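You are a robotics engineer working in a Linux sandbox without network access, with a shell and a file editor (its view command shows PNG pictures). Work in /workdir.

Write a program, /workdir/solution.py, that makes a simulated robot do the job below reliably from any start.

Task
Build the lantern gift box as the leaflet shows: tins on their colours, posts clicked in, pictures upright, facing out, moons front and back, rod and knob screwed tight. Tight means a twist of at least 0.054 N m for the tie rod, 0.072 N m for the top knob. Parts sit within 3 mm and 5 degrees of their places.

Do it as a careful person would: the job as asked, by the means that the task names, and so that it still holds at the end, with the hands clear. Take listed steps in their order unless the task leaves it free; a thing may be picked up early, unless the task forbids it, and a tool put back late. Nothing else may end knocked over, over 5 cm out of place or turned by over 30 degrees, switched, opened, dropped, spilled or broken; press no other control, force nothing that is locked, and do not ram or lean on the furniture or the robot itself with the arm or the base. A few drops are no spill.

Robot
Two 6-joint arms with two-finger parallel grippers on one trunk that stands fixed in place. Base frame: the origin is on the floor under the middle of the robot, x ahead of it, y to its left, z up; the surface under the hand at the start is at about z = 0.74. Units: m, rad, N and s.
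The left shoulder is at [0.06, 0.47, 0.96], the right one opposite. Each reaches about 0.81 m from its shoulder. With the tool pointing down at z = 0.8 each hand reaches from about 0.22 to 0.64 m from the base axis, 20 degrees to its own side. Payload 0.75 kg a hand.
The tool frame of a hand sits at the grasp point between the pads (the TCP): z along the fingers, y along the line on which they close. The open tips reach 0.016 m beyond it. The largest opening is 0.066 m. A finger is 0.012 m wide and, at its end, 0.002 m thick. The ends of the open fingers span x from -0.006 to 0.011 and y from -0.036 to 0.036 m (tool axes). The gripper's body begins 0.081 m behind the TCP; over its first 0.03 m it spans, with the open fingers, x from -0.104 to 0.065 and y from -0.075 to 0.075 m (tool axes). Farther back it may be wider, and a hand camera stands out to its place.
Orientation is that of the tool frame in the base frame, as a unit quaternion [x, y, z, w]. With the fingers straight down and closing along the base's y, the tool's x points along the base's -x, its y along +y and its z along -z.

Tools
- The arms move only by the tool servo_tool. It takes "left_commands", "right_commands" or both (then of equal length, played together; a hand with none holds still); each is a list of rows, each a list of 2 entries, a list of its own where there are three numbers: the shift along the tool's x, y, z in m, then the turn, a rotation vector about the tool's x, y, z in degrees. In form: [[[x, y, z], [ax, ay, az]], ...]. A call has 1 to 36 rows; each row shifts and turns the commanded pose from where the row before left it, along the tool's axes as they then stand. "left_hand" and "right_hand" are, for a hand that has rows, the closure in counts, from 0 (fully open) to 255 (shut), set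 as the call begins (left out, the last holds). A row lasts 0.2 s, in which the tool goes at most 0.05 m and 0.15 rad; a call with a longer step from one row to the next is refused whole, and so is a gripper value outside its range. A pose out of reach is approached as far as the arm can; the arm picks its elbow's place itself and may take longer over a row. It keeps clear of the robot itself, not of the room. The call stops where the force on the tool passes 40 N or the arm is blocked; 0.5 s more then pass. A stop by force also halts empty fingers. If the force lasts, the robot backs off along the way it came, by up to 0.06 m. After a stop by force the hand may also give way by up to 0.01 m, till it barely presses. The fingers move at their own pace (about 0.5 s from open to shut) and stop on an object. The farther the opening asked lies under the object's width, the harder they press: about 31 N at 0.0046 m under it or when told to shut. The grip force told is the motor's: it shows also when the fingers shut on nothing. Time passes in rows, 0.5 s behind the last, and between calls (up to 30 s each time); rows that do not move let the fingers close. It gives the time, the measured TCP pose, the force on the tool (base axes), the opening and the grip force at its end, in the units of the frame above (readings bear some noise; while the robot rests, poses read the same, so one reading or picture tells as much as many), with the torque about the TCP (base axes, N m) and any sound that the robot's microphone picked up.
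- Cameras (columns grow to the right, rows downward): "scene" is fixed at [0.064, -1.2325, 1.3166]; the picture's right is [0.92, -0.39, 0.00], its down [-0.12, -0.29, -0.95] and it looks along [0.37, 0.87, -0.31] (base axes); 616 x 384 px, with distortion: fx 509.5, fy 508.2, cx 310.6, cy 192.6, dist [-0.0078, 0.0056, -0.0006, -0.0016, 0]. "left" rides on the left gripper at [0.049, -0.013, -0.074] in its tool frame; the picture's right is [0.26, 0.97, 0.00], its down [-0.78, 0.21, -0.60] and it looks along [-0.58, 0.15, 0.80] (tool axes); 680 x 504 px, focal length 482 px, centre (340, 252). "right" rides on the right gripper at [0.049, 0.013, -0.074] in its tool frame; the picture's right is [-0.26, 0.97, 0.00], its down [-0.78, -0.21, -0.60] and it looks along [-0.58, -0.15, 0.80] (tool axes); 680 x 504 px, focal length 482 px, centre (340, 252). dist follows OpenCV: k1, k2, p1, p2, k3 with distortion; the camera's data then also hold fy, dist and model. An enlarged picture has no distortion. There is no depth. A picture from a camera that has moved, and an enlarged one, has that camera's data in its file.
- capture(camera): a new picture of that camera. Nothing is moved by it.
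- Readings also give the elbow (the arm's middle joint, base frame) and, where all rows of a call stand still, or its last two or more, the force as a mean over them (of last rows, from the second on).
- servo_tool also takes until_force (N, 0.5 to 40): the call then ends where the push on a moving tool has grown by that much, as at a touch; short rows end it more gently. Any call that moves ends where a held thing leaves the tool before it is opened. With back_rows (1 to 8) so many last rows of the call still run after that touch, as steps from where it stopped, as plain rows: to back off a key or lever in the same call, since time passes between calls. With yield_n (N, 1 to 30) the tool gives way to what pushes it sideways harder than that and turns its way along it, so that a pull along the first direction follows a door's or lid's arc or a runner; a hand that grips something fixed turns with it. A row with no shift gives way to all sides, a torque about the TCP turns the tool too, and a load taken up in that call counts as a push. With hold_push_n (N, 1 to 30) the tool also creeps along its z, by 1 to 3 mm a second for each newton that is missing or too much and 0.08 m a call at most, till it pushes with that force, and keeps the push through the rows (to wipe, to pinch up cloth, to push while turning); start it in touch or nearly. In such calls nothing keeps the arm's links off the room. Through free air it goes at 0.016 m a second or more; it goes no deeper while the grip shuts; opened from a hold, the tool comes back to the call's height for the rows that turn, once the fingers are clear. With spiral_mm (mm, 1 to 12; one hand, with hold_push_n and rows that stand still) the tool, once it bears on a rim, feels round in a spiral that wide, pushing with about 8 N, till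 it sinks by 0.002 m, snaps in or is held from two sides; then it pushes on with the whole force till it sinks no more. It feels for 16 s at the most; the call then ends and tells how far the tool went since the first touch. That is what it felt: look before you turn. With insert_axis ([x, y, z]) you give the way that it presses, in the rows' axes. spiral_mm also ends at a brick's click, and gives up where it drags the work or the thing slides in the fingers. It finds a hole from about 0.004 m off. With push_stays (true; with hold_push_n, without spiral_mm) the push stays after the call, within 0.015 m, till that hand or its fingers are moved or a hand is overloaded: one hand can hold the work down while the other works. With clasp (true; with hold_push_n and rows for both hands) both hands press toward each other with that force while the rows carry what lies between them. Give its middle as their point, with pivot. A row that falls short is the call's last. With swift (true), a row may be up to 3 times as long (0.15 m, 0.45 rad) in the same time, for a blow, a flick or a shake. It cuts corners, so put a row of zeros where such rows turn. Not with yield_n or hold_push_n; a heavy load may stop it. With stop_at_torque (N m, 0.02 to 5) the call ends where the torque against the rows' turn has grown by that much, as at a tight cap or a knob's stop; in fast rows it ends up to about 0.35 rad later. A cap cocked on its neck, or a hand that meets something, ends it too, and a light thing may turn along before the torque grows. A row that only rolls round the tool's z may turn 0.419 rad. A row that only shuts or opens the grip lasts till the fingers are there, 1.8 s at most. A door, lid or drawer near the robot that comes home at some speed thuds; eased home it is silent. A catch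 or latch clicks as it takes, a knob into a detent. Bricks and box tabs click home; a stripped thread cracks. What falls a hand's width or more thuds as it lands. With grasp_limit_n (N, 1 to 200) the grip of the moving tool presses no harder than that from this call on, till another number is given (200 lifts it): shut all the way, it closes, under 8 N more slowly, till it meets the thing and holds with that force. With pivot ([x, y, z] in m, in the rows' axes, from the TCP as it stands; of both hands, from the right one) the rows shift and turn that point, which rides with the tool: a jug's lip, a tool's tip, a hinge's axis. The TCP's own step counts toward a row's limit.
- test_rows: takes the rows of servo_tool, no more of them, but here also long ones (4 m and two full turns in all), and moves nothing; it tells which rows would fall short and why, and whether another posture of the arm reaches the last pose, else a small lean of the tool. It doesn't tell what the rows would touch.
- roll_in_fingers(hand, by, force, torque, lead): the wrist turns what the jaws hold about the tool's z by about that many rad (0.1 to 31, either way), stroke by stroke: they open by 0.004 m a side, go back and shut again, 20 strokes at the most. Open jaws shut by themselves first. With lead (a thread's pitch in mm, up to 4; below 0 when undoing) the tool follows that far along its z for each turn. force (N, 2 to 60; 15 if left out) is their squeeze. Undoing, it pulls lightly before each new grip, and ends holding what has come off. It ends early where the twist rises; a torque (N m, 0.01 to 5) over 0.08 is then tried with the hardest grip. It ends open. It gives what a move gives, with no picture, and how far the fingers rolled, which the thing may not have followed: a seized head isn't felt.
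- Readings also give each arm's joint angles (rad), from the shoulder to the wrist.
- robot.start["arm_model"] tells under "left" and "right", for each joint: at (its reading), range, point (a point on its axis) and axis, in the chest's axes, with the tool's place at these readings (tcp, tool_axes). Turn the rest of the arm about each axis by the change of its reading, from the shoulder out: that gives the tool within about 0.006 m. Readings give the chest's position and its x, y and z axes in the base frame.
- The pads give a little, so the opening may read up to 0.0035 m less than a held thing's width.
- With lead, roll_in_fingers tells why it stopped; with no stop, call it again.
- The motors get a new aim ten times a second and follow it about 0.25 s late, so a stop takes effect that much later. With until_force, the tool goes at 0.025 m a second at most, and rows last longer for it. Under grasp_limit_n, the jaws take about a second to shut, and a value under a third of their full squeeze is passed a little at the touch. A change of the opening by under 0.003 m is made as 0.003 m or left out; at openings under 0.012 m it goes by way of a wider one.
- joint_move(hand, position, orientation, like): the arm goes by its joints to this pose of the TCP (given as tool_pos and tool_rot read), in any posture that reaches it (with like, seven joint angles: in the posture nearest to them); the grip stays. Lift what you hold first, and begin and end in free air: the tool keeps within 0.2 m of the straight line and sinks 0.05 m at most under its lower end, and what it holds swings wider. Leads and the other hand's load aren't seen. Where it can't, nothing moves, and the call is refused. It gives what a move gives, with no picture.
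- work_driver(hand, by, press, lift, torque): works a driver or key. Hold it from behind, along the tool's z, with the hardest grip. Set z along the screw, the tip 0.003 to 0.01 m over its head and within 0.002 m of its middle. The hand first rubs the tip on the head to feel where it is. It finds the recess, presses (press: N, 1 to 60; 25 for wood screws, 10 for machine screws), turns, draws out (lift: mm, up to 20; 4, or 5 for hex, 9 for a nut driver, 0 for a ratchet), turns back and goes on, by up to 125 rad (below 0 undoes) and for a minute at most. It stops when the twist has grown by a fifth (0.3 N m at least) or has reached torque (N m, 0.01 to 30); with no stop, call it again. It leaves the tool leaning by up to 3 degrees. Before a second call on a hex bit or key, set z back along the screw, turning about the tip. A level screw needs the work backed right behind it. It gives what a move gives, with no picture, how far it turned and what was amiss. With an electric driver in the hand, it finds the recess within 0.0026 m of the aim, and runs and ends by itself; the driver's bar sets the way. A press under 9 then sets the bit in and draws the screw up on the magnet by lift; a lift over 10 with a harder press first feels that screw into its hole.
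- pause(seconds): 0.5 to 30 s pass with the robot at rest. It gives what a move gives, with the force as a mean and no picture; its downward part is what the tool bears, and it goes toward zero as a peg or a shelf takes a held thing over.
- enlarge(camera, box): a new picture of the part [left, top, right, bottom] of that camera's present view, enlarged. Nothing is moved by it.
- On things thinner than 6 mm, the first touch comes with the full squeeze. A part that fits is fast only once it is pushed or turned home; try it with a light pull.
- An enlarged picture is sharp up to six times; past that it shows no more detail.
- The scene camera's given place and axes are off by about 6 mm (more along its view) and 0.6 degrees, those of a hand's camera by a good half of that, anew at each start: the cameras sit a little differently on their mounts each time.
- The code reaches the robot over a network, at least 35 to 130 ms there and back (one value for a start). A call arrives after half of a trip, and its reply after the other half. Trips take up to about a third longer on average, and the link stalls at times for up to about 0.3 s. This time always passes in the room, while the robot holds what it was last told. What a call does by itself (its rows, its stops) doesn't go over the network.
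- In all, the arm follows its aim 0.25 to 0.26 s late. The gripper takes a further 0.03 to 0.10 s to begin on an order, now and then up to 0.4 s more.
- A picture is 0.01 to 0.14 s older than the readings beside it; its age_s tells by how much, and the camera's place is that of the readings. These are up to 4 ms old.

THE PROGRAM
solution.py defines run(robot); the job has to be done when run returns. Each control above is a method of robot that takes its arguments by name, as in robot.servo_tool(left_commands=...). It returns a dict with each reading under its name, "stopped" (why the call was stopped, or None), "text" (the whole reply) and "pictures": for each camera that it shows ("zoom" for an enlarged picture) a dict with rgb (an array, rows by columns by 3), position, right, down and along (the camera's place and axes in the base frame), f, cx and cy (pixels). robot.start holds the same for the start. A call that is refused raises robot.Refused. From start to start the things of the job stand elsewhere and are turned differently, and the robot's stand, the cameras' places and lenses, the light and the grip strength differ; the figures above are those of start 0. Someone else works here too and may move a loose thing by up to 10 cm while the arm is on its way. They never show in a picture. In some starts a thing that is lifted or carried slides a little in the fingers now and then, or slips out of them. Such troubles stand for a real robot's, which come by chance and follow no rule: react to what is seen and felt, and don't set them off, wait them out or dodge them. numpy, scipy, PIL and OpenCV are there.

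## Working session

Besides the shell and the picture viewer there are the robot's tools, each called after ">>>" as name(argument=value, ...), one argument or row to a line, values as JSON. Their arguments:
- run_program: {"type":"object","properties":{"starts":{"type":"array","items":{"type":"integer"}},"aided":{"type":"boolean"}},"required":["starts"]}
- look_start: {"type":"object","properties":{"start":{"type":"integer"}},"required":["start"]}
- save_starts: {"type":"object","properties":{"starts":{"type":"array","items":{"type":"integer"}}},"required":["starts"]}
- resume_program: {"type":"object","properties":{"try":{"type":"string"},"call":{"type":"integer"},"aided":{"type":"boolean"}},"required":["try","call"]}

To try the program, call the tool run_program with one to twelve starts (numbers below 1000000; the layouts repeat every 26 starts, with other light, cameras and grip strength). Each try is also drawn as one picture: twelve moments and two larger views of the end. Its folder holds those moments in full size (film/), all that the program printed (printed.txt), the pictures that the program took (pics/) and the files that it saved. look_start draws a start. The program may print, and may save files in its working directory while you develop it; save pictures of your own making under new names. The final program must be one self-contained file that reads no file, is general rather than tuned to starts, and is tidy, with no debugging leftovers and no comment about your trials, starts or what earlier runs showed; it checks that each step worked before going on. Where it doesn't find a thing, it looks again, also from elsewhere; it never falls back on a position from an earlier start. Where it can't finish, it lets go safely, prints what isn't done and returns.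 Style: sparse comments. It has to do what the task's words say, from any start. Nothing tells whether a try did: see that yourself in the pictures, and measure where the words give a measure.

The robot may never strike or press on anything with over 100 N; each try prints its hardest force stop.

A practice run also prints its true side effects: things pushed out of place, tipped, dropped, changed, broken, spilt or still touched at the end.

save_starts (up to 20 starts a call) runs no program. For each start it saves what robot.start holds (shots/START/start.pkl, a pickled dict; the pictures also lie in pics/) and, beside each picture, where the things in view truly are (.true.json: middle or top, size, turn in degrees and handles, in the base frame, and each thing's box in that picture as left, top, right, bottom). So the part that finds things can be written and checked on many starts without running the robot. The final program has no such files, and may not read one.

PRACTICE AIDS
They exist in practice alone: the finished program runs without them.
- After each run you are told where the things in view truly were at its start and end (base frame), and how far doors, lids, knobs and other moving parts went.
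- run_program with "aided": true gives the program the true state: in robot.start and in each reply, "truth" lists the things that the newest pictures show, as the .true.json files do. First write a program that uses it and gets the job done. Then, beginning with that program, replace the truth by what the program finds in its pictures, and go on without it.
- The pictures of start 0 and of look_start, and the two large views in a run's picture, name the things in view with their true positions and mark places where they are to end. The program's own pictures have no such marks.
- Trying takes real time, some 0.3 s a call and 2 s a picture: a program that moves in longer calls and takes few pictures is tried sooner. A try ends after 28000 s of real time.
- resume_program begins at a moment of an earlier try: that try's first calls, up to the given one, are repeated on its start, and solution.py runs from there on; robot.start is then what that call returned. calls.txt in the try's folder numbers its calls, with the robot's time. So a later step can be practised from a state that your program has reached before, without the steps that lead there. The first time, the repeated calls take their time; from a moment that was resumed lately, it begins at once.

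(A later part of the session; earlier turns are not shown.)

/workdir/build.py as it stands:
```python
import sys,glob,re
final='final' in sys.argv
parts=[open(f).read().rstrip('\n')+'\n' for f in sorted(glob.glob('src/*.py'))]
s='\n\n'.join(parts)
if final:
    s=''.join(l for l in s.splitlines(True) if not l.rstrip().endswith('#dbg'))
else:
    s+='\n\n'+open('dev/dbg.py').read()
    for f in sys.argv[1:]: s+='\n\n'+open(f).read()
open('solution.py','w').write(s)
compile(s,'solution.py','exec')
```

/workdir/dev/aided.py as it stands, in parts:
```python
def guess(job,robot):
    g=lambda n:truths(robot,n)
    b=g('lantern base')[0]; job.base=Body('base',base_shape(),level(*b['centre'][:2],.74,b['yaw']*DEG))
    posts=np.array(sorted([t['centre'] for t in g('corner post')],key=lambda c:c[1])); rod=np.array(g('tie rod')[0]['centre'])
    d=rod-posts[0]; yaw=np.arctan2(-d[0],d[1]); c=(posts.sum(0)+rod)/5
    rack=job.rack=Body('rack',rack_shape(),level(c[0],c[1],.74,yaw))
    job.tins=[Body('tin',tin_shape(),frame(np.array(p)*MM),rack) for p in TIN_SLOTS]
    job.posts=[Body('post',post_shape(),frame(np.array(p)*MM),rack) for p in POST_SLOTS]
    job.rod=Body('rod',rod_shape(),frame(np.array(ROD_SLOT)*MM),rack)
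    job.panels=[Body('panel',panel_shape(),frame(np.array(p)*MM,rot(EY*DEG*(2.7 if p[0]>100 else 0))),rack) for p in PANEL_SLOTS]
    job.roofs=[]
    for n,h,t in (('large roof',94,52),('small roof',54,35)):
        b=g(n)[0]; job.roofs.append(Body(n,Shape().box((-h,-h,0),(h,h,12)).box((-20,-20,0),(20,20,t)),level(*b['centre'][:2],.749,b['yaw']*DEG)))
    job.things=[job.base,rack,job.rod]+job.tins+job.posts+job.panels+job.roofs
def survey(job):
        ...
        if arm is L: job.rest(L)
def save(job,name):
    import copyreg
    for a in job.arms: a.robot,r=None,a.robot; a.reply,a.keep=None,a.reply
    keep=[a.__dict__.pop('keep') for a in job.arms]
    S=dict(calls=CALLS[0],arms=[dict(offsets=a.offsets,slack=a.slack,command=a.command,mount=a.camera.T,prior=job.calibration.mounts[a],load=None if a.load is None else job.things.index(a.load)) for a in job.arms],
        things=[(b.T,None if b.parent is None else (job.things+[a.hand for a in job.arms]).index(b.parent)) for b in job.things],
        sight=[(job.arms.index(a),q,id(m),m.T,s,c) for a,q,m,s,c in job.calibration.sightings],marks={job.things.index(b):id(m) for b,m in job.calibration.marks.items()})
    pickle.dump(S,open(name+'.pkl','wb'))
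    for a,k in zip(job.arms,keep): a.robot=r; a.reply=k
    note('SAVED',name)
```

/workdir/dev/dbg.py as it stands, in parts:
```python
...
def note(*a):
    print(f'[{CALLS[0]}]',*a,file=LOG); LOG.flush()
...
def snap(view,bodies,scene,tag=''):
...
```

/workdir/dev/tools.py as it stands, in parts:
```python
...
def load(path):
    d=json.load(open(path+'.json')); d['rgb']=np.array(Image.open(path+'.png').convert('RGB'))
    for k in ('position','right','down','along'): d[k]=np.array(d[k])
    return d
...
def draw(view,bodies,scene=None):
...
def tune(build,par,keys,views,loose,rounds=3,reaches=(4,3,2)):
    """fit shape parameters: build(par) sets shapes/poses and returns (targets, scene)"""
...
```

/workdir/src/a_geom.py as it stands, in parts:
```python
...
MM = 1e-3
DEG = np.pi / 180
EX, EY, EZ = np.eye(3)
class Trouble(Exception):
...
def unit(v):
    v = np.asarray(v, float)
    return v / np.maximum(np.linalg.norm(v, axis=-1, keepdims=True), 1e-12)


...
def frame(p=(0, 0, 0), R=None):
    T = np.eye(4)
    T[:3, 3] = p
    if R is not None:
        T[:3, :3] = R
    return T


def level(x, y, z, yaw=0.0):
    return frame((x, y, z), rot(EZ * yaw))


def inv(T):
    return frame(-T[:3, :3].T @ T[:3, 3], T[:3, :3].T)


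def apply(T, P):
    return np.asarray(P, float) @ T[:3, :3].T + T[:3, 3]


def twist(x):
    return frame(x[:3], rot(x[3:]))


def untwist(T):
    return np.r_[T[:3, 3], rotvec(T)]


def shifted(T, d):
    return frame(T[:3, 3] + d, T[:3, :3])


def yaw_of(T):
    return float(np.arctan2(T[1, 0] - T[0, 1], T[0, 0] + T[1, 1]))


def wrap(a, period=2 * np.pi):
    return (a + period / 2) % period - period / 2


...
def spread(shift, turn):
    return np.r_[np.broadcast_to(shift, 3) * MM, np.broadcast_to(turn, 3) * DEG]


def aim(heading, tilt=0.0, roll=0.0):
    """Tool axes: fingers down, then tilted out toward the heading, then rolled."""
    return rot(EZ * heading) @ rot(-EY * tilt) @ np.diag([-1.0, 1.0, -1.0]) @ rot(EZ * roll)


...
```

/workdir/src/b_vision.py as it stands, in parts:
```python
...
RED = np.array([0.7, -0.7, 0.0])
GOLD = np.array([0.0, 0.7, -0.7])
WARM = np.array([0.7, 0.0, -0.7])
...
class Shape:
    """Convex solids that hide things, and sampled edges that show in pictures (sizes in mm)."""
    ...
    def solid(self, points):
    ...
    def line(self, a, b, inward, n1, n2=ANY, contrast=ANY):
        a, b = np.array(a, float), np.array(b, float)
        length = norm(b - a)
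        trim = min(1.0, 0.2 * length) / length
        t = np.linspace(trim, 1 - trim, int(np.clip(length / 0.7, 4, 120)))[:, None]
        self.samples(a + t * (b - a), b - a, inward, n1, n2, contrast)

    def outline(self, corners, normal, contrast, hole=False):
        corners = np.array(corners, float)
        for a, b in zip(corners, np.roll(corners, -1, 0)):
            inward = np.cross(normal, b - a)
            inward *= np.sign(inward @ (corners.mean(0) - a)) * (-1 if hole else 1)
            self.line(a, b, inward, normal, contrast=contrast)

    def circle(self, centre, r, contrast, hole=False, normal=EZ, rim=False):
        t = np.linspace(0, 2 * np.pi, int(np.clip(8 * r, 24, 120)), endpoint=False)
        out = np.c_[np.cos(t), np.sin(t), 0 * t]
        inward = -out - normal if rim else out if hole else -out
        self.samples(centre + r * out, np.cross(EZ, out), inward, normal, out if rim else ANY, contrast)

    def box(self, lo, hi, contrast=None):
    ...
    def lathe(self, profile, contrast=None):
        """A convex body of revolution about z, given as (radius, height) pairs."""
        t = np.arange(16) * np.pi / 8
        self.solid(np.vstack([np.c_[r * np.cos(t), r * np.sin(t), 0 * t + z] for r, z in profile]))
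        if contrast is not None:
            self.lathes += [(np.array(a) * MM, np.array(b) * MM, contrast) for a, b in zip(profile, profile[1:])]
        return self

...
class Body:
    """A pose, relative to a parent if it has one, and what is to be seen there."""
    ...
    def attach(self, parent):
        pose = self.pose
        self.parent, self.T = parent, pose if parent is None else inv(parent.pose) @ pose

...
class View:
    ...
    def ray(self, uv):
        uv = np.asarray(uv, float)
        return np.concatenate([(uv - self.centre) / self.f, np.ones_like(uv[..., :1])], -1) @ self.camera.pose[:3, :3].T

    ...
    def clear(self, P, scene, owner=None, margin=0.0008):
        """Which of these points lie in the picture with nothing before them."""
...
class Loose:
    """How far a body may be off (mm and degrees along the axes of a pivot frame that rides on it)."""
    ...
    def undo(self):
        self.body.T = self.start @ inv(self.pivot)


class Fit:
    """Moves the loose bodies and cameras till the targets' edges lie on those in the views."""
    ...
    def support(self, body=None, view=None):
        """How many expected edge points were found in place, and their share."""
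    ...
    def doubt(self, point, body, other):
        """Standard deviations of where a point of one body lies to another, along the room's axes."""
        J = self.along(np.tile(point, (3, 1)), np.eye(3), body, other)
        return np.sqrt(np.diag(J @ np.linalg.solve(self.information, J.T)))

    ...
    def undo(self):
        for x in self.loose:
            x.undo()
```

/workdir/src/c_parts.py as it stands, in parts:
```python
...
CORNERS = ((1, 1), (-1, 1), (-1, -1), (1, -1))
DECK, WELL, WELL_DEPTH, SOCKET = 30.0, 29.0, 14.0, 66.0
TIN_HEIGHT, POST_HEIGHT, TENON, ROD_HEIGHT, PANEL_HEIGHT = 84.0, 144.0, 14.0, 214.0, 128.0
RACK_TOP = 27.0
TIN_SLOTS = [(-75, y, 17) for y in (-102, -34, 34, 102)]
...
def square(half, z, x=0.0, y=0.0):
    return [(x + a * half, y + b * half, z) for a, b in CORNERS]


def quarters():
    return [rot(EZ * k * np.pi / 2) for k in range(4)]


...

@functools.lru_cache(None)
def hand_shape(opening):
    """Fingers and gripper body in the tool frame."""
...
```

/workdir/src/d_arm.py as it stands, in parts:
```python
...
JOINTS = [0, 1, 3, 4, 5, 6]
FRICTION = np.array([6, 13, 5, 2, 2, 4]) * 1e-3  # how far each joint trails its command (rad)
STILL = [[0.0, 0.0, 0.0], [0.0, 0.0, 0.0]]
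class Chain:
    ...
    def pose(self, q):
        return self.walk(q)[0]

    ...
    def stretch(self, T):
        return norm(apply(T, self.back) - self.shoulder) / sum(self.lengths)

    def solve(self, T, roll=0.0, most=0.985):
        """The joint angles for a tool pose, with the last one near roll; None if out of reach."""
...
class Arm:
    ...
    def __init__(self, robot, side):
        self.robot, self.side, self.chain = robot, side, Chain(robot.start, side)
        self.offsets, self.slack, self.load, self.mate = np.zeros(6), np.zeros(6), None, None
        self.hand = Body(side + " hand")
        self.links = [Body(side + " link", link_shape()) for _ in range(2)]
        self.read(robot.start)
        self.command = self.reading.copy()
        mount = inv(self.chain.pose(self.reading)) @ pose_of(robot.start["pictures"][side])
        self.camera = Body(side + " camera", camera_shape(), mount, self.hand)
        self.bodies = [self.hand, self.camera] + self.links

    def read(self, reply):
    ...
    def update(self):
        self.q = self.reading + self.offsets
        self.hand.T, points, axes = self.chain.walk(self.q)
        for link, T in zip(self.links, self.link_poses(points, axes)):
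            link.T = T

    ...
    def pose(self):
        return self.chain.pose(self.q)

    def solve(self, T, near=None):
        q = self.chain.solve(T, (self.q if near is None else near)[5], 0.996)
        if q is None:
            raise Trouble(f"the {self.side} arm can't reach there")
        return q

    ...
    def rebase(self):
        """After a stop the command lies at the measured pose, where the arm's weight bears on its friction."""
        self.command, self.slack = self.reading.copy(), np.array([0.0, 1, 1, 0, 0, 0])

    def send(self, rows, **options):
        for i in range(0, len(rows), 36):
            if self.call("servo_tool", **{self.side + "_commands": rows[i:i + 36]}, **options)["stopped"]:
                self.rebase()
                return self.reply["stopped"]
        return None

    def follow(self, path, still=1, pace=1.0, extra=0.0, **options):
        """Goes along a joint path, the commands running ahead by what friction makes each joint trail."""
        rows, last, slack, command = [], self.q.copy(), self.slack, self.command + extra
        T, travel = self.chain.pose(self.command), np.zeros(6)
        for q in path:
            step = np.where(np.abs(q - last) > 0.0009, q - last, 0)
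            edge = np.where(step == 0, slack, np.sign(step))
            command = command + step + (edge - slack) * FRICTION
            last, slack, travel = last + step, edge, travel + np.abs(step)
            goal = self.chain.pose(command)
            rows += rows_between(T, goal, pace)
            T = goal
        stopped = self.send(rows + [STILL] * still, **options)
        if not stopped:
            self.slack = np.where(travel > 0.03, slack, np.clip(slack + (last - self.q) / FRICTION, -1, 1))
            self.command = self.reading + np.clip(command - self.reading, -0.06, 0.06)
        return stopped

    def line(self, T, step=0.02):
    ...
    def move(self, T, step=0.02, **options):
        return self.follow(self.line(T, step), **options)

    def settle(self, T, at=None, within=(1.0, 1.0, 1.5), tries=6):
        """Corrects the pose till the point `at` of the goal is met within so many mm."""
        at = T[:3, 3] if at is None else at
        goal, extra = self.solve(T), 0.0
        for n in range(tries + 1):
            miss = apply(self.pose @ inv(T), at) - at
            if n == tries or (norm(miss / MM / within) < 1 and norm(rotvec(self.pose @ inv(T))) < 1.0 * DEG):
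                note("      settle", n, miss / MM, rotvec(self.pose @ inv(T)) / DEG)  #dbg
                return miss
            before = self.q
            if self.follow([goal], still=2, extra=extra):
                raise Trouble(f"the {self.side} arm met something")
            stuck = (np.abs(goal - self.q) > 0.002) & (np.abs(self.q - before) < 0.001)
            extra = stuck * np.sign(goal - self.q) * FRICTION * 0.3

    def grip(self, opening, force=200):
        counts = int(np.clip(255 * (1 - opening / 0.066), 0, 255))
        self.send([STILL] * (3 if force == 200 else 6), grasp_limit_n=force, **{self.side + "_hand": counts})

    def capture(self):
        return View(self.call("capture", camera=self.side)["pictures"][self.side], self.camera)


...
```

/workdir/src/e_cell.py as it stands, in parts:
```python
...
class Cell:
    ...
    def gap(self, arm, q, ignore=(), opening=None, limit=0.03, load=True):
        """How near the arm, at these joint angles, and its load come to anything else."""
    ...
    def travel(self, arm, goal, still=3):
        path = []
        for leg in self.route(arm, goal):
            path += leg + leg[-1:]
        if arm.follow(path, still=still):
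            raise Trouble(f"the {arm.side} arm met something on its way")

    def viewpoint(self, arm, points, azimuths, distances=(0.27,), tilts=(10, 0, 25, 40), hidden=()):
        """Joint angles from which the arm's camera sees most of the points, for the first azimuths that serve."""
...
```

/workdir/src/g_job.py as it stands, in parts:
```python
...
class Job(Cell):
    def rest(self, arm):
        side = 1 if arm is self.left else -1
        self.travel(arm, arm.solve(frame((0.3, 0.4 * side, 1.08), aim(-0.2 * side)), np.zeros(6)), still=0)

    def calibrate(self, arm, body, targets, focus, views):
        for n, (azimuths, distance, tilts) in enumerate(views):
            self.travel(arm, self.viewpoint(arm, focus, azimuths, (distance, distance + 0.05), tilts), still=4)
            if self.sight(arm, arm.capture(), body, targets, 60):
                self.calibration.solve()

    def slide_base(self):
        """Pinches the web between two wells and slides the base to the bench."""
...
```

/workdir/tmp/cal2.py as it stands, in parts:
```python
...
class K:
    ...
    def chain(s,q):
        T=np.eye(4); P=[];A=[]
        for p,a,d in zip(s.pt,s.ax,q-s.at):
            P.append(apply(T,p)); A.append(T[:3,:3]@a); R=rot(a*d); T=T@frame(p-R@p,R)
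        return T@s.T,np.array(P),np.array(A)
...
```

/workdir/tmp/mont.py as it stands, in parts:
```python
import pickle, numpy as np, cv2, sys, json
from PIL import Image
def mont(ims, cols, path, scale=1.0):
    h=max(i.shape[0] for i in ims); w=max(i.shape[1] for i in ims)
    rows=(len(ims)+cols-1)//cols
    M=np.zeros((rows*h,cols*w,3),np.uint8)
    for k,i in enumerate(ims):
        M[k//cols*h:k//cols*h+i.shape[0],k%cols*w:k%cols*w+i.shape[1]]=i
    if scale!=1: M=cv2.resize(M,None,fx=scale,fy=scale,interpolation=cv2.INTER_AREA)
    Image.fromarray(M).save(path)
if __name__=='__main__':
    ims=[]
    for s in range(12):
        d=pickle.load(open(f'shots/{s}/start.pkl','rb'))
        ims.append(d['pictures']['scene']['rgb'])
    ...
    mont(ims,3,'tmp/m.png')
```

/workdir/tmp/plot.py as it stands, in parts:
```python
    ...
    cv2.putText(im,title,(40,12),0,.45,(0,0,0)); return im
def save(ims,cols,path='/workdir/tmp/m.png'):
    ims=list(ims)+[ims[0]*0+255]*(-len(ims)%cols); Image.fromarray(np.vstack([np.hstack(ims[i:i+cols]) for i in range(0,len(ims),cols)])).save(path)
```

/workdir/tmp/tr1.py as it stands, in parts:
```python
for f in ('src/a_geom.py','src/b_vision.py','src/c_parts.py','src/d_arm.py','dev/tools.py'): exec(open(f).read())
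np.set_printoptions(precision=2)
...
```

```bash
cd /workdir && cut -c1-220 runs/013_start0/log.txt
```

```text
[12]    mount left [ 0.81  2.9   3.84 -0.17 -0.2  -0.12] (645, 0.9541420118343196)
[12]    sight left rack 1090 0.79 [-0.13  9.45 -0.31  0.13  0.28  2.75]
[12]    sight left rack 978 0.69 [ 4.24 -5.79  0.09 -0.1   0.47 -0.02]
[12]    sight left rack 1220 0.78 [-0.87  0.82 -0.86  0.17  0.44  0.09]
[12]    sight left rack 1055 0.69 [-0.29 -0.31  0.01 -0.09  0.   -0.01]
[12] left [ 0.02  0.13 -0.05 -0.22 -0.45 -2.44] [4.2  0.73 5.31 1.29]
[24]    mount right [ 1.36  2.89 -0.65  0.05  0.11 -0.11] (616, 0.9506172839506173)
[24]    sight right base 639 0.98 [-4.31 -0.89  3.55  0.45 -0.21  2.14]
[24]    sight right base 593 0.99 [ 4.14 -0.05  0.2   0.73  0.37 -0.27]
[24]    sight right base 621 1.0 [ 0.37 -0.29 -0.59  0.09 -0.11  0.02]
[24]    sight right base 620 0.98 [ 0.31  0.15  0.63  0.02  0.04 -0.05]
[24] right [ 0.01  0.19 -0.05  0.39  0.05  1.73] [4.2  0.73 5.31 1.29 1.67 0.26 1.3  0.7 ]
[24] survey 35.462021827697754
[59]       settle 3 [-0.11 -0.43 -1.44] [-0.33 -0.03  0.24]
[60]       settle 0 [-0.57 -0.62 -1.06] [-0.34  0.38 -0.12]
[61] pinch 0.017 [-4.64 -2.83  3.89]
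[62] dragged None [ 5.9  4.9 -9.2] [ 3.1  -1.4  -3.37  0.51  0.32 -0.64]
[67]    sight right base 641 0.98 [ 0.55  0.22  0.74  0.14 -0.19  0.15]
[70]    sight right base 637 0.99 [ 0.17  0.11 -0.27 -0.08 -0.04  0.12]
[75]    sight left base 620 0.95 [ 0.97  2.9   1.81 -0.09  0.18  0.2 ]
[78]    sight left base 677 1.0 [ 0.37 -0.4  -0.37 -0.17  0.13  0.02]
[80]    sight left base 525 0.74 [ 0.24  0.32  0.24 -0.13  0.04 -0.01]
[80] [ 0.2   0.09  0.04 -0.23 -0.54 -2.53] [-0.28 -0.06  0.12  0.45  0.1   1.63] [4.69 0.55 8.07 1.68 2.24 0.72 2.22 1.19 6.78 1.63 2.62 4.25 2.27]
[80] [283.52  -6.61 741.92] -89.67554460576676 [522.93 246.81 739.85] 99.14262700080872
[82] go [0.54 0.21 2.62]
[88]       settle 6 [-0.33  1.4  -3.3 ] [ 0.31  0.09 -0.13]
[89] go [ 0.25 -0.01  5.1 ]
[91]       settle 2 [ 0.2   0.16 -0.55] [ 0.12 -0.07  0.05]
[92] go [-0.45  1.4  -2.64]
[98]       settle 6 [-0.17 -1.21  1.45] [-0.32  0.12  0.34]
[99] go [ 1.38  0.23 -0.37]
[103]       settle 4 [-0.51 -0.03 -0.57] [-0.15  0.11  0.19]
[104] go [-1.    1.13 -4.41]
[107]       settle 3 [-0.03  0.33  1.41] [-0.02  0.16  0.19]
[108] go [1.28 0.08 6.  ]
[111]       settle 3 [-0.04  0.08  0.66] [ 0.09 -0.03 -0.16]
[112] go [ 0.68 -0.34 -2.36]
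[118]       settle 6 [ 1.6  -0.47  1.67] [-0.16 -0.29 -0.02]
[119] go [ 0.49 -0.31  0.99]
[119]       settle 0 [ 0.51 -0.22  0.99] [ 0.05 -0.01  0.03]
[120] go [-0.18  0.41 -3.61]
[126]       settle 6 [ 0.26 -0.04  2.36] [-0.18 -0.04  0.14]
[127] go [ 0.13 -1.15  2.49]
[128]       settle 1 [ 0.36 -0.36  1.19] [-0.15 -0.14 -0.05]
```

View /workdir/runs/013_start0/film.png

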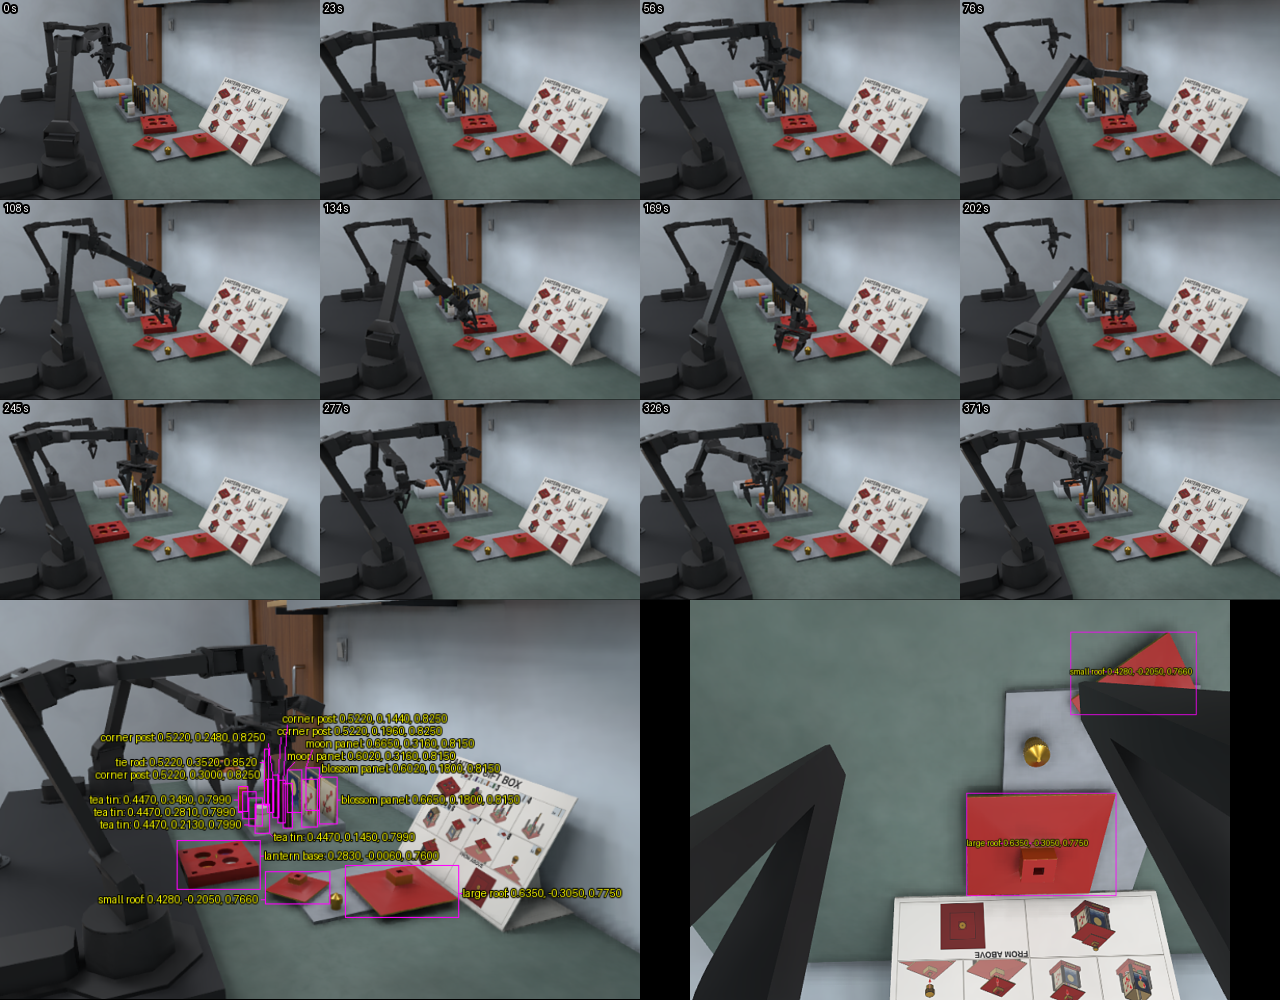

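```bash
cd /workdir && cat > tmp/r1.py <<'EOF'
for f in ('src/a_geom.py','src/b_vision.py','src/c_parts.py','dev/tools.py'): exec(open(f).read())
sh=pickle.load(open('runs/013_start0/shots.pkl','rb')); print(len(sh))
ims=[]
for i,(p,T) in enumerate(sh):
    im=p['rgb'].copy(); cv2.putText(im,str(i),(5,25),0,.9,(255,255,0),2); ims.append(im)
mont([ims[i] for i in (0,1,2,3,7,8,10,11,13,14,9,12) if i<len(ims)],4,'tmp/m.png',.68)
EOF
python tmp/r1.py
```

```text
15
```

View /workdir/tmp/m.png

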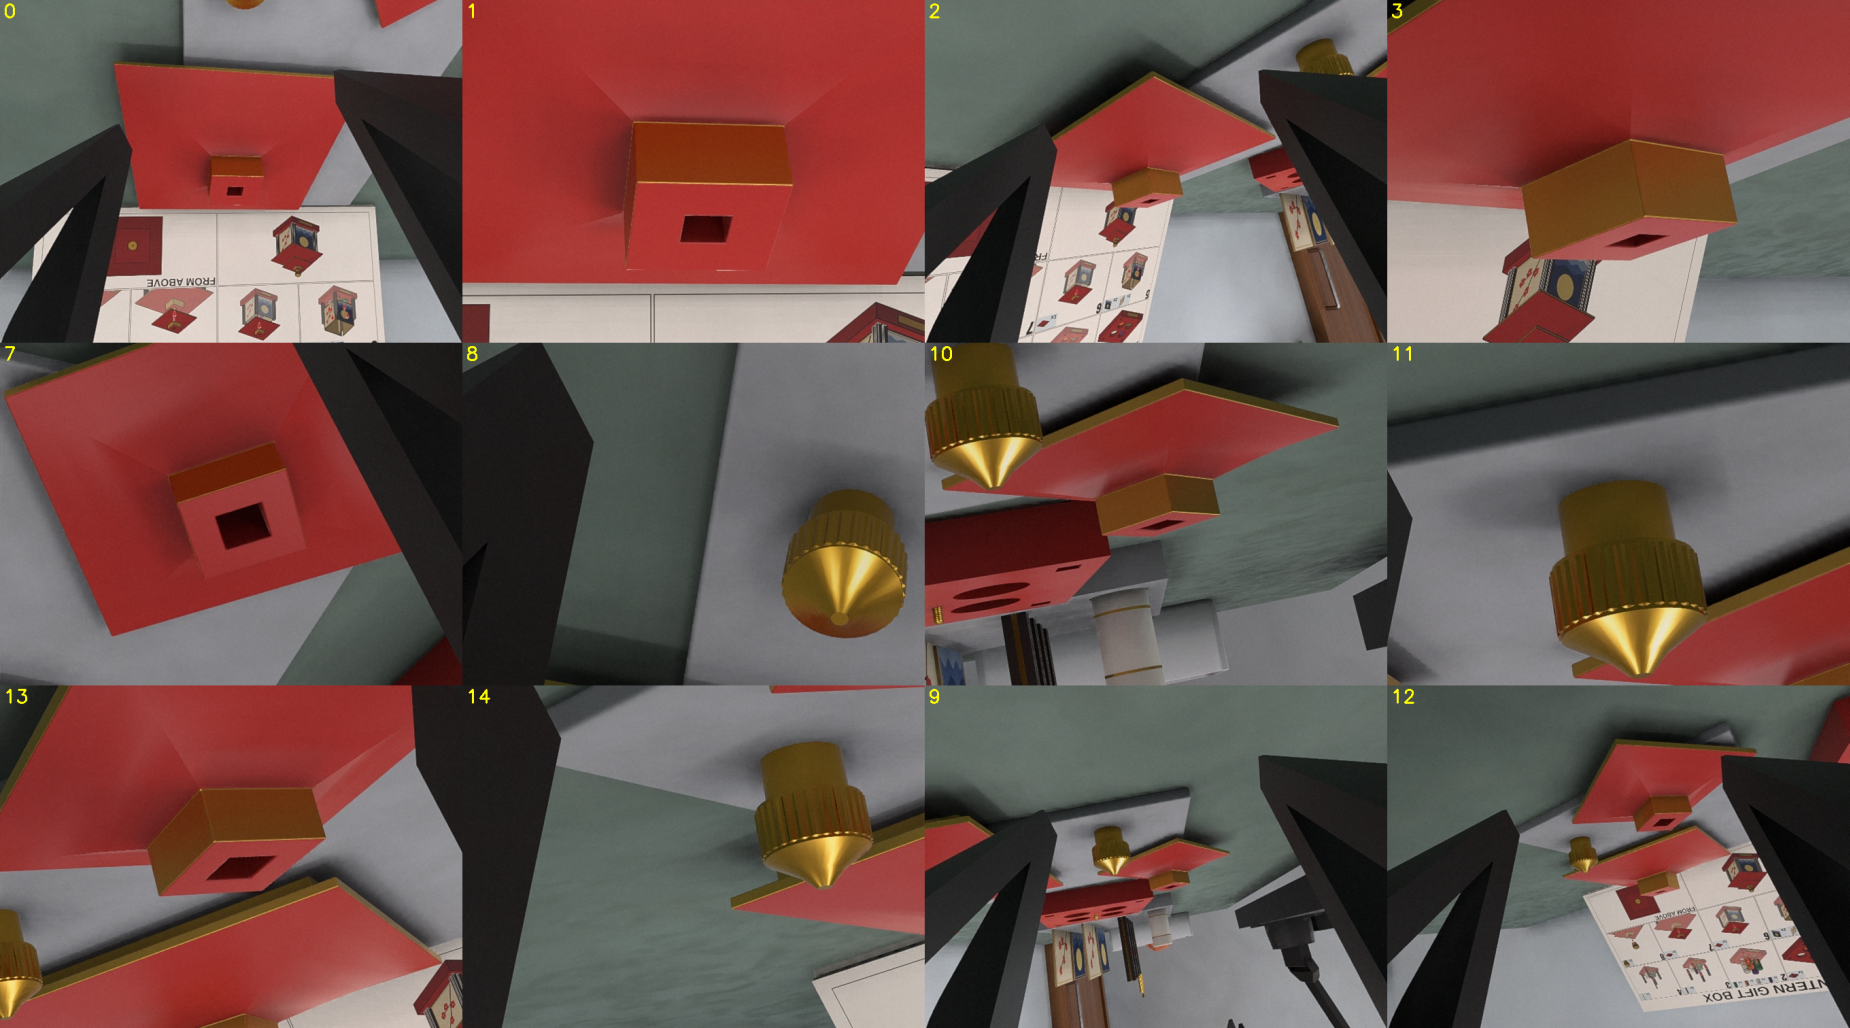

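```bash
cd /workdir && cat > tmp/r2.py <<'EOF'
for f in ('src/a_geom.py','src/b_vision.py','src/c_parts.py','dev/tools.py'): exec(open(f).read())
sh=pickle.load(open('runs/013_start0/shots.pkl','rb'))
M=pickle.load(open('tmp/mount.pkl','rb')); Mc=M['right']@twist(spread((1.36,2.89,-.65),(.05,.11,-.11)))
cams={}; V=[]
for p,T in sh:
    c=cams.setdefault(T.tobytes(),Body('c',T=T.copy())); v=View(p,c); h=Body('h',hand_shape(66),inv(Mc),c)
    v.clear=(lambda P,scene,owner=None,margin=.0008,v=v,h=h:View.clear(v,P,scene+[h],owner,margin)); V.append(v)
def tri(obs):
    A=np.zeros((3,3));b=np.zeros(3)
    for i,uv in obs:
        d=unit(V[i].ray(uv)); N=np.eye(3)-np.outer(d,d); A+=N; b+=N@V[i].camera.place
    return np.linalg.solve(A,b)
m=lambda col,row,x,y:((x-col*462.4)/.68,(y-row*342.7)/.68)
tip=tri([(8,m(1,1,839,619)),(11,m(3,1,1641,675)),(14,m(1,2,825,887))]); print('knob tip',tip)
big=Body('big',T=level(.635,-.305,.749,-91*DEG)); small=Body('small',T=level(.428,-.205,.749,127*DEG)); knob=Body('knob',T=level(tip[0],tip[1],.749))
def roof(half,z0,z1,ch,c0,c1,hh):
    S=Shape().solid(square(half,z0)+square(half,z1)+square(ch,z1+(c0-z1)*.7)).box((-ch,-ch,z1),(ch,ch,c1))
    for R in quarters():
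        out=R@EX
        S.line(R@(half,-half,z1),R@(half,half,z1),-out,EZ+.12*out,contrast=RED)
        S.line(R@(half,-half,z0),R@(half,half,z0),EZ,out,contrast=WARM)
        S.line(R@(ch,-ch,c0),R@(ch,ch,c0),EZ,out,contrast=GOLD)
        S.line(R@(ch,-ch,c1),R@(ch,ch,c1),-EZ,out,contrast=GOLD)
        S.line(R@(ch,ch,c0),R@(ch,ch,c1),R@(-1,-1,0),out,R@EY,GOLD)
    S.outline(square(hh,c1),EZ,RED,hole=True)
    return S
def build(p):
    big.shape=roof(*[p['b'+k] for k in ('h','z0','z1','ch','c0','c1','hh')]); small.shape=roof(*[p['s'+k] for k in ('h','z0','z1','ch','c0','c1','hh')])
    S=Shape().lathe([(p['r0'],p['k0']),(p['r0'],p['k1'])],GOLD).lathe([(p['r1'],p['k1']),(p['r1'],p['k2']),(p['r2'],p['k3'])],GOLD)
    S.circle(EZ*p['k0'],p['r0'],GOLD,normal=-EZ,rim=True); S.circle(EZ*p['k1'],p['r1'],GOLD,normal=-EZ,rim=True);S.circle(EZ*p['k2'],p['r1'],GOLD,normal=EZ,rim=True); S.circle(EZ*p['k3'],p['r2'],GOLD,rim=True); knob.shape=S
    return [big,small,knob],[big,small,knob]
par=dict(bh=94,bz0=8,bz1=11,bch=20,bc0=32,bc1=52,bhh=6.5,sh=54,sz0=6,sz1=9,sch=15,sc0=23,sc1=35,shh=6.5,r0=9,r1=13,r2=1.5,k0=0,k1=12,k2=26,k3=(tip[2]-.749)*1000)
lo=lambda:[Loose(b,(2,2,.01),(.05,.05,1)) for b in (big,small,knob)]+[Loose(c,.5,.1) for c in cams.values()]
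wide=[v for v in V if v.f<600]
keys=[k for k in par if k!='r2']
par=tune(build,par,keys,wide,lo,3,(8,7))
par=tune(build,par,keys,V,lo,4,(4,3))
par=tune(build,par,keys,V,lo,4,(2,2))
tg,_=build(par); print(big.place,small.place,knob.place)
mont([draw(V[i],tg) for i in (1,2,3,10,13,11)],3,'tmp/m.png',.8)
EOF
time python tmp/r2.py
```

```text
knob tip [ 0.475 -0.313  0.784]
bh=93.92(0.13) bz0=8.02(0.31) bz1=11.78(0.30) bch=21.53(0.09) bc0=29.35(0.31) bc1=51.94(0.28) bhh=6.80(0.14) sh=53.81(0.09) sz0=5.22(0.29) sz1=8.94(0.28) sch=15.61(0.09) sc0=20.67(0.30) sc1=35.04(0.28) shh=6.65(0.17) r0=10.35(0.11) r1=13.99(0.11) k0=0.23(0.30) k1=13.22(0.34) k2=25.80(0.34) k3=35.39(0.34) (2508, 0.8775367389783065)
bh=93.88(0.11) bz0=8.27(0.29) bz1=12.00(0.28) bch=21.76(0.03) bc0=29.87(0.27) bc1=52.04(0.26) bhh=6.95(0.06) sh=53.82(0.07) sz0=5.37(0.27) sz1=9.15(0.26) sch=15.77(0.03) sc0=21.00(0.26) sc1=35.14(0.25) shh=6.81(0.05) r0=10.77(0.03) r1=14.43(0.03) k0=0.30(0.27) k1=13.71(0.26) k2=26.21(0.26) k3=35.58(0.25) (6135, 0.914715968391233)
bh=93.82(0.11) bz0=8.26(0.29) bz1=11.98(0.28) bch=21.75(0.03) bc0=29.84(0.27) bc1=52.00(0.26) bhh=6.94(0.06) sh=53.80(0.07) sz0=5.39(0.27) sz1=9.16(0.26) sch=15.76(0.03) sc0=21.01(0.26) sc1=35.13(0.25) shh=6.81(0.05) r0=10.77(0.03) r1=14.42(0.03) k0=0.33(0.27) k1=13.76(0.26) k2=26.32(0.26) k3=35.59(0.25) (6145, 0.9137546468401487)
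[ 0.634 -0.303  0.749] [ 0.427 -0.204  0.749] [ 0.474 -0.314  0.749]
real	0m12.336s
user	0m16.691s
sys	0m0.264s
```

View /workdir/tmp/m.png

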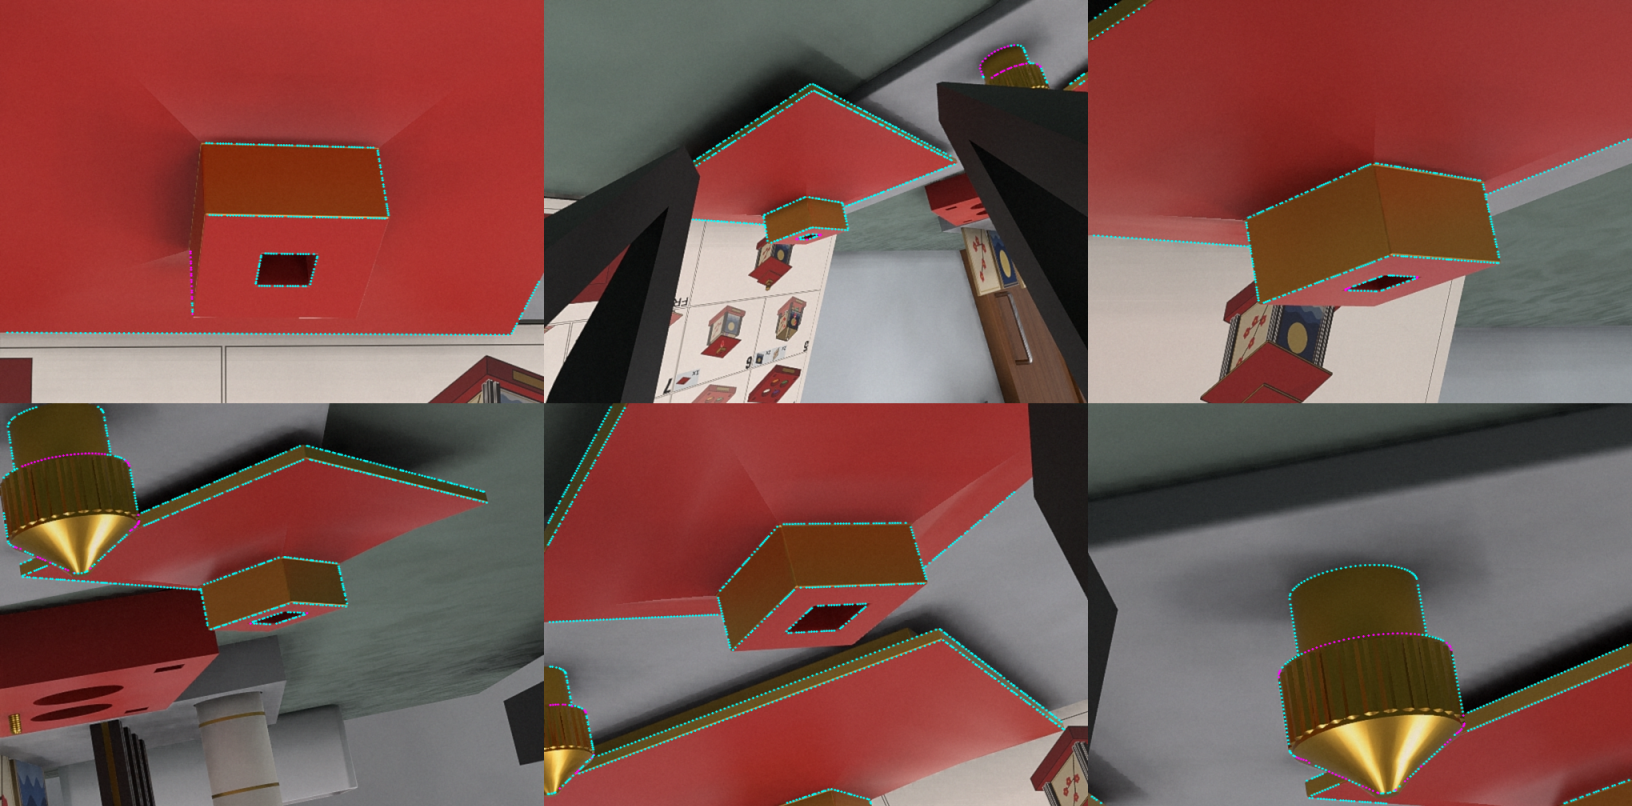

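```bash
cd /workdir && python - <<'EOF'
s=open('src/c_parts.py').read()
s=s.replace('''@functools.lru_cache(None)
def hand_shape''','''def roof_shape(half, skirt, eave, collar, foot, top):
    S = Shape().solid(square(half, eave) + square(half, eave + 3.8) + square(collar, 0.7 * foot + 0.3 * eave))
    S.box((-collar, -collar, eave), (collar, collar, top)).box((-skirt, -skirt, 0), (skirt, skirt, eave))
    for R in quarters():
        out = R @ EX
        S.line(R @ (half, -half, eave + 3.8), R @ (half, half, eave + 3.8), -out, EZ + 0.12 * out, contrast=RED)
        S.line(R @ (half, -half, eave), R @ (half, half, eave), EZ, out, contrast=WARM)
        S.line(R @ (collar, -collar, foot), R @ (collar, collar, foot), EZ, out, contrast=GOLD)
        S.line(R @ (collar, -collar, top), R @ (collar, collar, top), -EZ, out, contrast=GOLD)
        S.line(R @ (collar, collar, foot), R @ (collar, collar, top), R @ (-1, -1, 0), out, R @ EY, GOLD)
    S.outline(square(6.85, top), EZ, RED, hole=True)
    return S


def knob_shape():
    S = Shape().lathe([(10.8, 0.2), (10.8, 13.6)], GOLD).lathe([(14.4, 13.6), (14.4, 26.2), (1.5, KNOB_HEIGHT)], GOLD)
    S.circle(EZ * 0.2, 10.8, GOLD, normal=-EZ, rim=True)
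    S.circle(EZ * 13.6, 14.4, GOLD, normal=-EZ, rim=True)
    S.circle(EZ * 26.2, 14.4, GOLD, rim=True)
    return S


@functools.lru_cache(None)
def hand_shape''')
s=s.replace('RACK_TOP = 27.0','''KNOB_HEIGHT, RACK_TOP, TRAY_TOP = 35.5, 27.0, 9.0
# half width of eaves and skirt, height of eaves, half width, foot and top of the collar
LARGE_ROOF, SMALL_ROOF = (93.9, 80, 8.2, 21.8, 29.9, 52.0), (53.8, 27, 5.3, 15.8, 21.0, 35.1)''')
open('src/c_parts.py','w').write(s)

s=open('src/d_arm.py').read()
s=s.replace("self.offsets, self.slack, self.load","self.offsets, self.sag, self.load")
s=s.replace("self.command, self.slack = self.reading.copy(), np.array([0.0, 1, 1, 0, 0, 0])","self.command, self.sag = self.reading.copy(), -FRICTION * [0, 1, 1, 0, 0, 0]")
s=s.replace('''    def follow(self, path, still=1, pace=1.0, extra=0.0, **options):''','''    def follow(self, path, still=1, pace=1.0, extra=0.0, boldness=1.0, **options):''')
s=s.replace('''        rows, last, slack, command = [], self.q.copy(), self.slack, self.command + extra
''','''        rows, last, command = [], self.q.copy(), self.command + extra
        slack = np.clip((self.command - self.reading - self.sag) / FRICTION, -1, 1)
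''')
s=s.replace("edge = np.where(step == 0, slack, np.sign(step))","edge = np.where(step == 0, slack, np.sign(step) * np.maximum(boldness, np.sign(step) * slack))")
s=s.replace('''            self.slack = np.where(travel > 0.03, slack, np.clip(slack + (last - self.q) / FRICTION, -1, 1))
            self.command = self.reading + np.clip(command - self.reading, -0.06, 0.06)
''','''            slack = np.where(travel > 0.03, slack, np.clip(slack + (last - self.q) / FRICTION, -1, 1))
            self.command = self.reading + np.clip(command - self.reading, -0.06, 0.06)
            self.sag = self.command - self.reading - slack * FRICTION
''')
s=s.replace("FRICTION = np.array([6, 13, 5, 2, 2, 4])","FRICTION = np.array([5.5, 11, 5.5, 2, 2, 4])")
s=s.replace("if self.follow([goal], still=2, extra=extra):","if self.follow([goal], still=2, extra=extra, boldness=0.8):")
open('src/d_arm.py','w').write(s)

s=open('src/e_cell.py').read()
s+='''
    def choose(self, arm, part, grips, places, opening, lift, release=None, good=0.007):
        """The cheapest grip (tool pose on the part) and place for it that the arm reaches with room to spare."""
        def check(T, height, opening, near, ignore=()):
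            poses = [arm.chain.solve(shifted(T, EZ * h), near, 0.98) for h in (0, height)]
            if any(q is None for q in poses):
                return None
            strain = 8 * abs(poses[0][3]) + 5 * abs(poses[0][5]) + 500 * max(0, arm.chain.stretch(shifted(T, EZ * height)) - 0.95)
            return strain, lambda: min(self.gap(arm, q, ignore, opening, good, load=False) for q in (poses[0], (3 * poses[0] + poses[1]) / 4))

        options = []
        for cost, G in grips:
            pick = check(part.pose @ G, lift[0], opening, 0.0)
            if pick is not None:
                pick = pick[0], functools.cache(pick[1])
                for place in places:
                    put = check(place @ G, lift[1], release or opening, 0.0, (part,))
                    if put is not None:
                        options.append((cost + pick[0] + put[0], pick[1], put[1], G, place))
        best = (np.inf, None)
        for cost, pick, put, G, place in sorted(options, key=lambda o: o[0]):
            if cost >= best[0]:
                break
            if cost + 10000 * (good - pick()) < best[0]:
                room = min(pick(), put())
                if room > 0.001 and cost + 10000 * (good - room) < best[0]:
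                    best = (cost + 10000 * (good - room), (G, place))
                    chosen = (round(cost), round(room / MM, 1), len(options))  #dbg
        if best[1] is None:
            raise Trouble(f"no way to take the {part.name}")
        G, place = best[1]  #dbg
        note("   choose", part.name, chosen, "pick z", (part.pose @ G)[:3, 2], "put z", (place @ G)[:3, 2], "put y", (place @ G)[:3, 1])  #dbg
        return best[1]

    def watch(self, arm, part, targets, reaches=(10, 6, 3, 2)):
        """Fits a held part and the box to both hands' pictures."""
        views = [arm.mate.capture(), arm.capture()]
        self.base.T = level(*self.base.place[:2], self.base.place[2], yaw_of(self.base.T))
        loose = [Loose(part, (4, 0.5, 4), (0.5, 4, 0.5), inv(part.T)), Loose(self.base, (3, 3, 1), (0.2, 0.2, 2)), Loose(arm.mate.hand, 1, 0.2)]
        fit = Fit(views, [part] + targets, loose, self.scene, reaches)
        note("   watch", part.name, [fit.support(b, v) for b in (part, self.base) for v in views], *[x.offset / spread(1, 1) for x in loose[:2]], "doubt", fit.doubt(part.place, part, self.base) / MM)  #dbg
        for view in views: snap(view, [part] + targets, self.scene, "watch")  #dbg
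        arm.mate.update()
        return fit
'''
open('src/e_cell.py','w').write(s)
EOF
cat >> src/g_job.py <<'EOF'

    def take(self, arm, part, G, width, opening, above, lift, force=200):
        arm.grip(opening)
        self.travel(arm, arm.solve(shifted(part.pose @ G, EZ * above), np.zeros(6)))
        view = arm.capture()
        loose = Loose(part, (2, 2, 0.7), 1)
        fit = Fit([view], [part], [loose], self.scene, (10, 6, 3, 2))
        note("   take", part.name, fit.support(), loose.offset / spread(1, 1))  #dbg
        snap(view, [part], self.scene, "take")  #dbg
        loose.undo()
        T = part.pose @ G
        arm.settle(shifted(T, EZ * above), within=(1.5, 1.5, 6), tries=3)
        arm.move(T, 0.01, still=2)
        arm.settle(T, within=(1.5, 1.5, 3), tries=3)
        before = arm.pose
        arm.grip(0.0, force)
        note("   gripped", arm.opening, untwist(inv(before) @ arm.pose) / spread(1, 1))  #dbg
        part.attach(arm.hand)
        arm.load = part
        arm.move(shifted(arm.pose, EZ * lift), 0.01)

    def release(self, arm, opening, lift):
        arm.grip(opening)
        arm.load.attach(self.base)
        arm.load = None
        arm.move(shifted(arm.pose, EZ * lift), 0.012, still=0)

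    def observe(self, arm, points):
        closing = np.arctan2(arm.pose[1, 1], arm.pose[0, 1]) / DEG
        azimuths = sorted(range(20, 170, 20), key=lambda a: abs(wrap(a - closing, 180)) + 0.6 * abs(a - 90))
        self.travel(arm.mate, self.viewpoint(arm.mate, points, azimuths, (0.27,), (15, 25, 5), (arm.load,)), still=4)

    def insert(self, arm, part, goal, depth, push, spiral):
        def tool(height):
            return shifted(self.base.pose @ goal @ inv(part.T), EZ * height)
        self.travel(arm, arm.solve(tool(depth + 0.02), np.zeros(6)))
        hole = apply(self.base.pose @ goal, EZ * depth)
        self.observe(arm, [hole + EZ * z + 0.008 * np.array([a, b, 0]) for a, b in CORNERS for z in (0.002, 0.02, 0.04)])
        self.watch(arm, part, [self.base])
        for attempt in range(4):
            hole = apply(self.base.pose @ goal, EZ * depth)
            arm.move(tool(depth + 0.005), 0.005, still=2)
            arm.settle(tool(depth + 0.005), hole, (0.8, 0.8, 3), 4)
            self.watch(arm, part, [self.base])
            off = lambda: untwist(inv(self.base.pose @ goal) @ part.pose) / spread(1, 1)
            note("   before", off())  #dbg
            arm.send([STILL] * 3, hold_push_n=push, spiral_mm=spiral, insert_axis=(-arm.pose[2, :3]).tolist())
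            arm.rebase()
            note("   after", off(), arm.force, arm.reply["time"])  #dbg
            self.watch(arm, part, [self.base])
            note("   seen", off())  #dbg
            if off()[2] < depth / MM - 3:
                return

    def place_tins(self):
        arm = self.left
        for tin, (a, b) in zip(self.tins, ((1, 1), (-1, -1), (-1, 1), (1, -1))):
            note("TIN", a, b)  #dbg
            goal = frame(np.array([a * WELL, b * WELL, DECK - WELL_DEPTH]) * MM)
            grips = [(tilt, frame(EZ * (TIN_HEIGHT - 8) * MM, aim(heading * DEG, tilt * DEG))) for heading in (-60, -30, 0, 30) for tilt in (5, 15, 25)]
            places = [self.base.pose @ goal @ level(0, 0, 0, k * np.pi / 4) for k in range(8)]
            G, place = self.choose(arm, tin, grips, places, 0.056, (0.04, 0.1), 0.05)
            self.take(arm, tin, G, 0.04, 0.056, 0.04, 0.04)
            self.insert(arm, tin, inv(self.base.pose) @ place, WELL_DEPTH * MM, 6, 3)
            self.release(arm, 0.05, 0.05)

    def place_posts(self):
        arm = self.left
        corners = sorted(CORNERS, key=lambda c: -apply(self.base.pose, (*c, 0))[1])
        for post, (a, b) in zip(self.posts, corners):
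            note("POST", a, b)  #dbg
            goal = frame(np.array([a * SOCKET, b * SOCKET, DECK - TENON]) * MM)
            grips = [(tilt, frame(EZ * (POST_HEIGHT - 25) * MM, aim(heading * DEG, tilt * DEG))) for heading in (-90, 0) for tilt in (5, 12, 20, 28, 36)]
            places = [self.base.pose @ goal @ level(0, 0, 0, k * np.pi / 2) for k in range(4)]
            G, place = self.choose(arm, post, grips, places, 0.034, (0.06, 0.08))
            self.take(arm, post, G, 0.018, 0.034, 0.06, 0.04)
            self.insert(arm, post, inv(self.base.pose) @ place, TENON * MM, 20, 3)
            self.release(arm, 0.034, 0.06)
EOF
python - <<'EOF'
s=open('/workdir/dev/aided.py').read()
s=s[:s.index('def save(')]
s=s.replace("(('large roof',94,52),('small roof',54,35))","(('large roof',LARGE_ROOF,0),('small roof',SMALL_ROOF,0))").replace("Shape().box((-h,-h,0),(h,h,12)).box((-20,-20,0),(20,20,t))","roof_shape(*h)")
s+='''def save(job,name):
    class P(pickle.Pickler):
        def persistent_id(s,o): return 'robot' if o is job.left.robot else None
        def reducer_override(s,o):
            if isinstance(o,type) and o.__module__=='<run_path>': return eval,('__import__("builtins").CLASSES["%s"]'%o.__name__,)
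            return NotImplemented
    keep=[getattr(a,'reply',None) for a in job.arms]
    for a in job.arms: a.reply=None
    P(open(name+'.pkl','wb')).dump((CALLS[0],job))
    for a,k in zip(job.arms,keep): a.reply=k
    note('SAVED',name,'real',round(time.time()-T0))
def restore(robot,path):
    import builtins; builtins.CLASSES=globals()
    class U(pickle.Unpickler):
        def persistent_load(s,p): return robot
    CALLS[0],job=U(open(path,'rb')).load(); return job
T0=time.time()
def bench(job):
    L,R=job.arms
    job.slide_base(); c=job.base.place+[0,0,.03]
    job.calibrate(R,job.base,[job.base],c,[((70,),.28,(15,)),((130,120),.28,(10,))]); job.rest(R)
    job.calibrate(L,job.base,[job.base],c,[((-70,),.28,(15,)),((-130,-120),.28,(10,))])
    note(L.offsets/DEG,R.offsets/DEG,job.calibration.misses); note(job.base.place*1000,yaw_of(job.base.T)/DEG,job.rack.place*1000)
'''
open('/workdir/dev/aided.py','w').write(s)
EOF
cat > dev/e4.py <<'EOF'
def run(robot):
    import cProfile,pstats
    pr=cProfile.Profile(); pr.enable()
    try:
        job=Job(robot); guess(job,robot)
        survey(job); bench(job); job.left.grip(.066); save(job,'bench')
        job.place_tins(); save(job,'tins')
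        job.place_posts(); save(job,'posts')
    finally:
        pr.disable(); pstats.Stats(pr,stream=open('prof.txt','w')).sort_stats('cumtime').print_stats(45)
        pickle.dump(TRACE,open('trace.pkl','wb'))
EOF
python build.py dev/aided.py dev/e4.py
```

```text
(no output)
```

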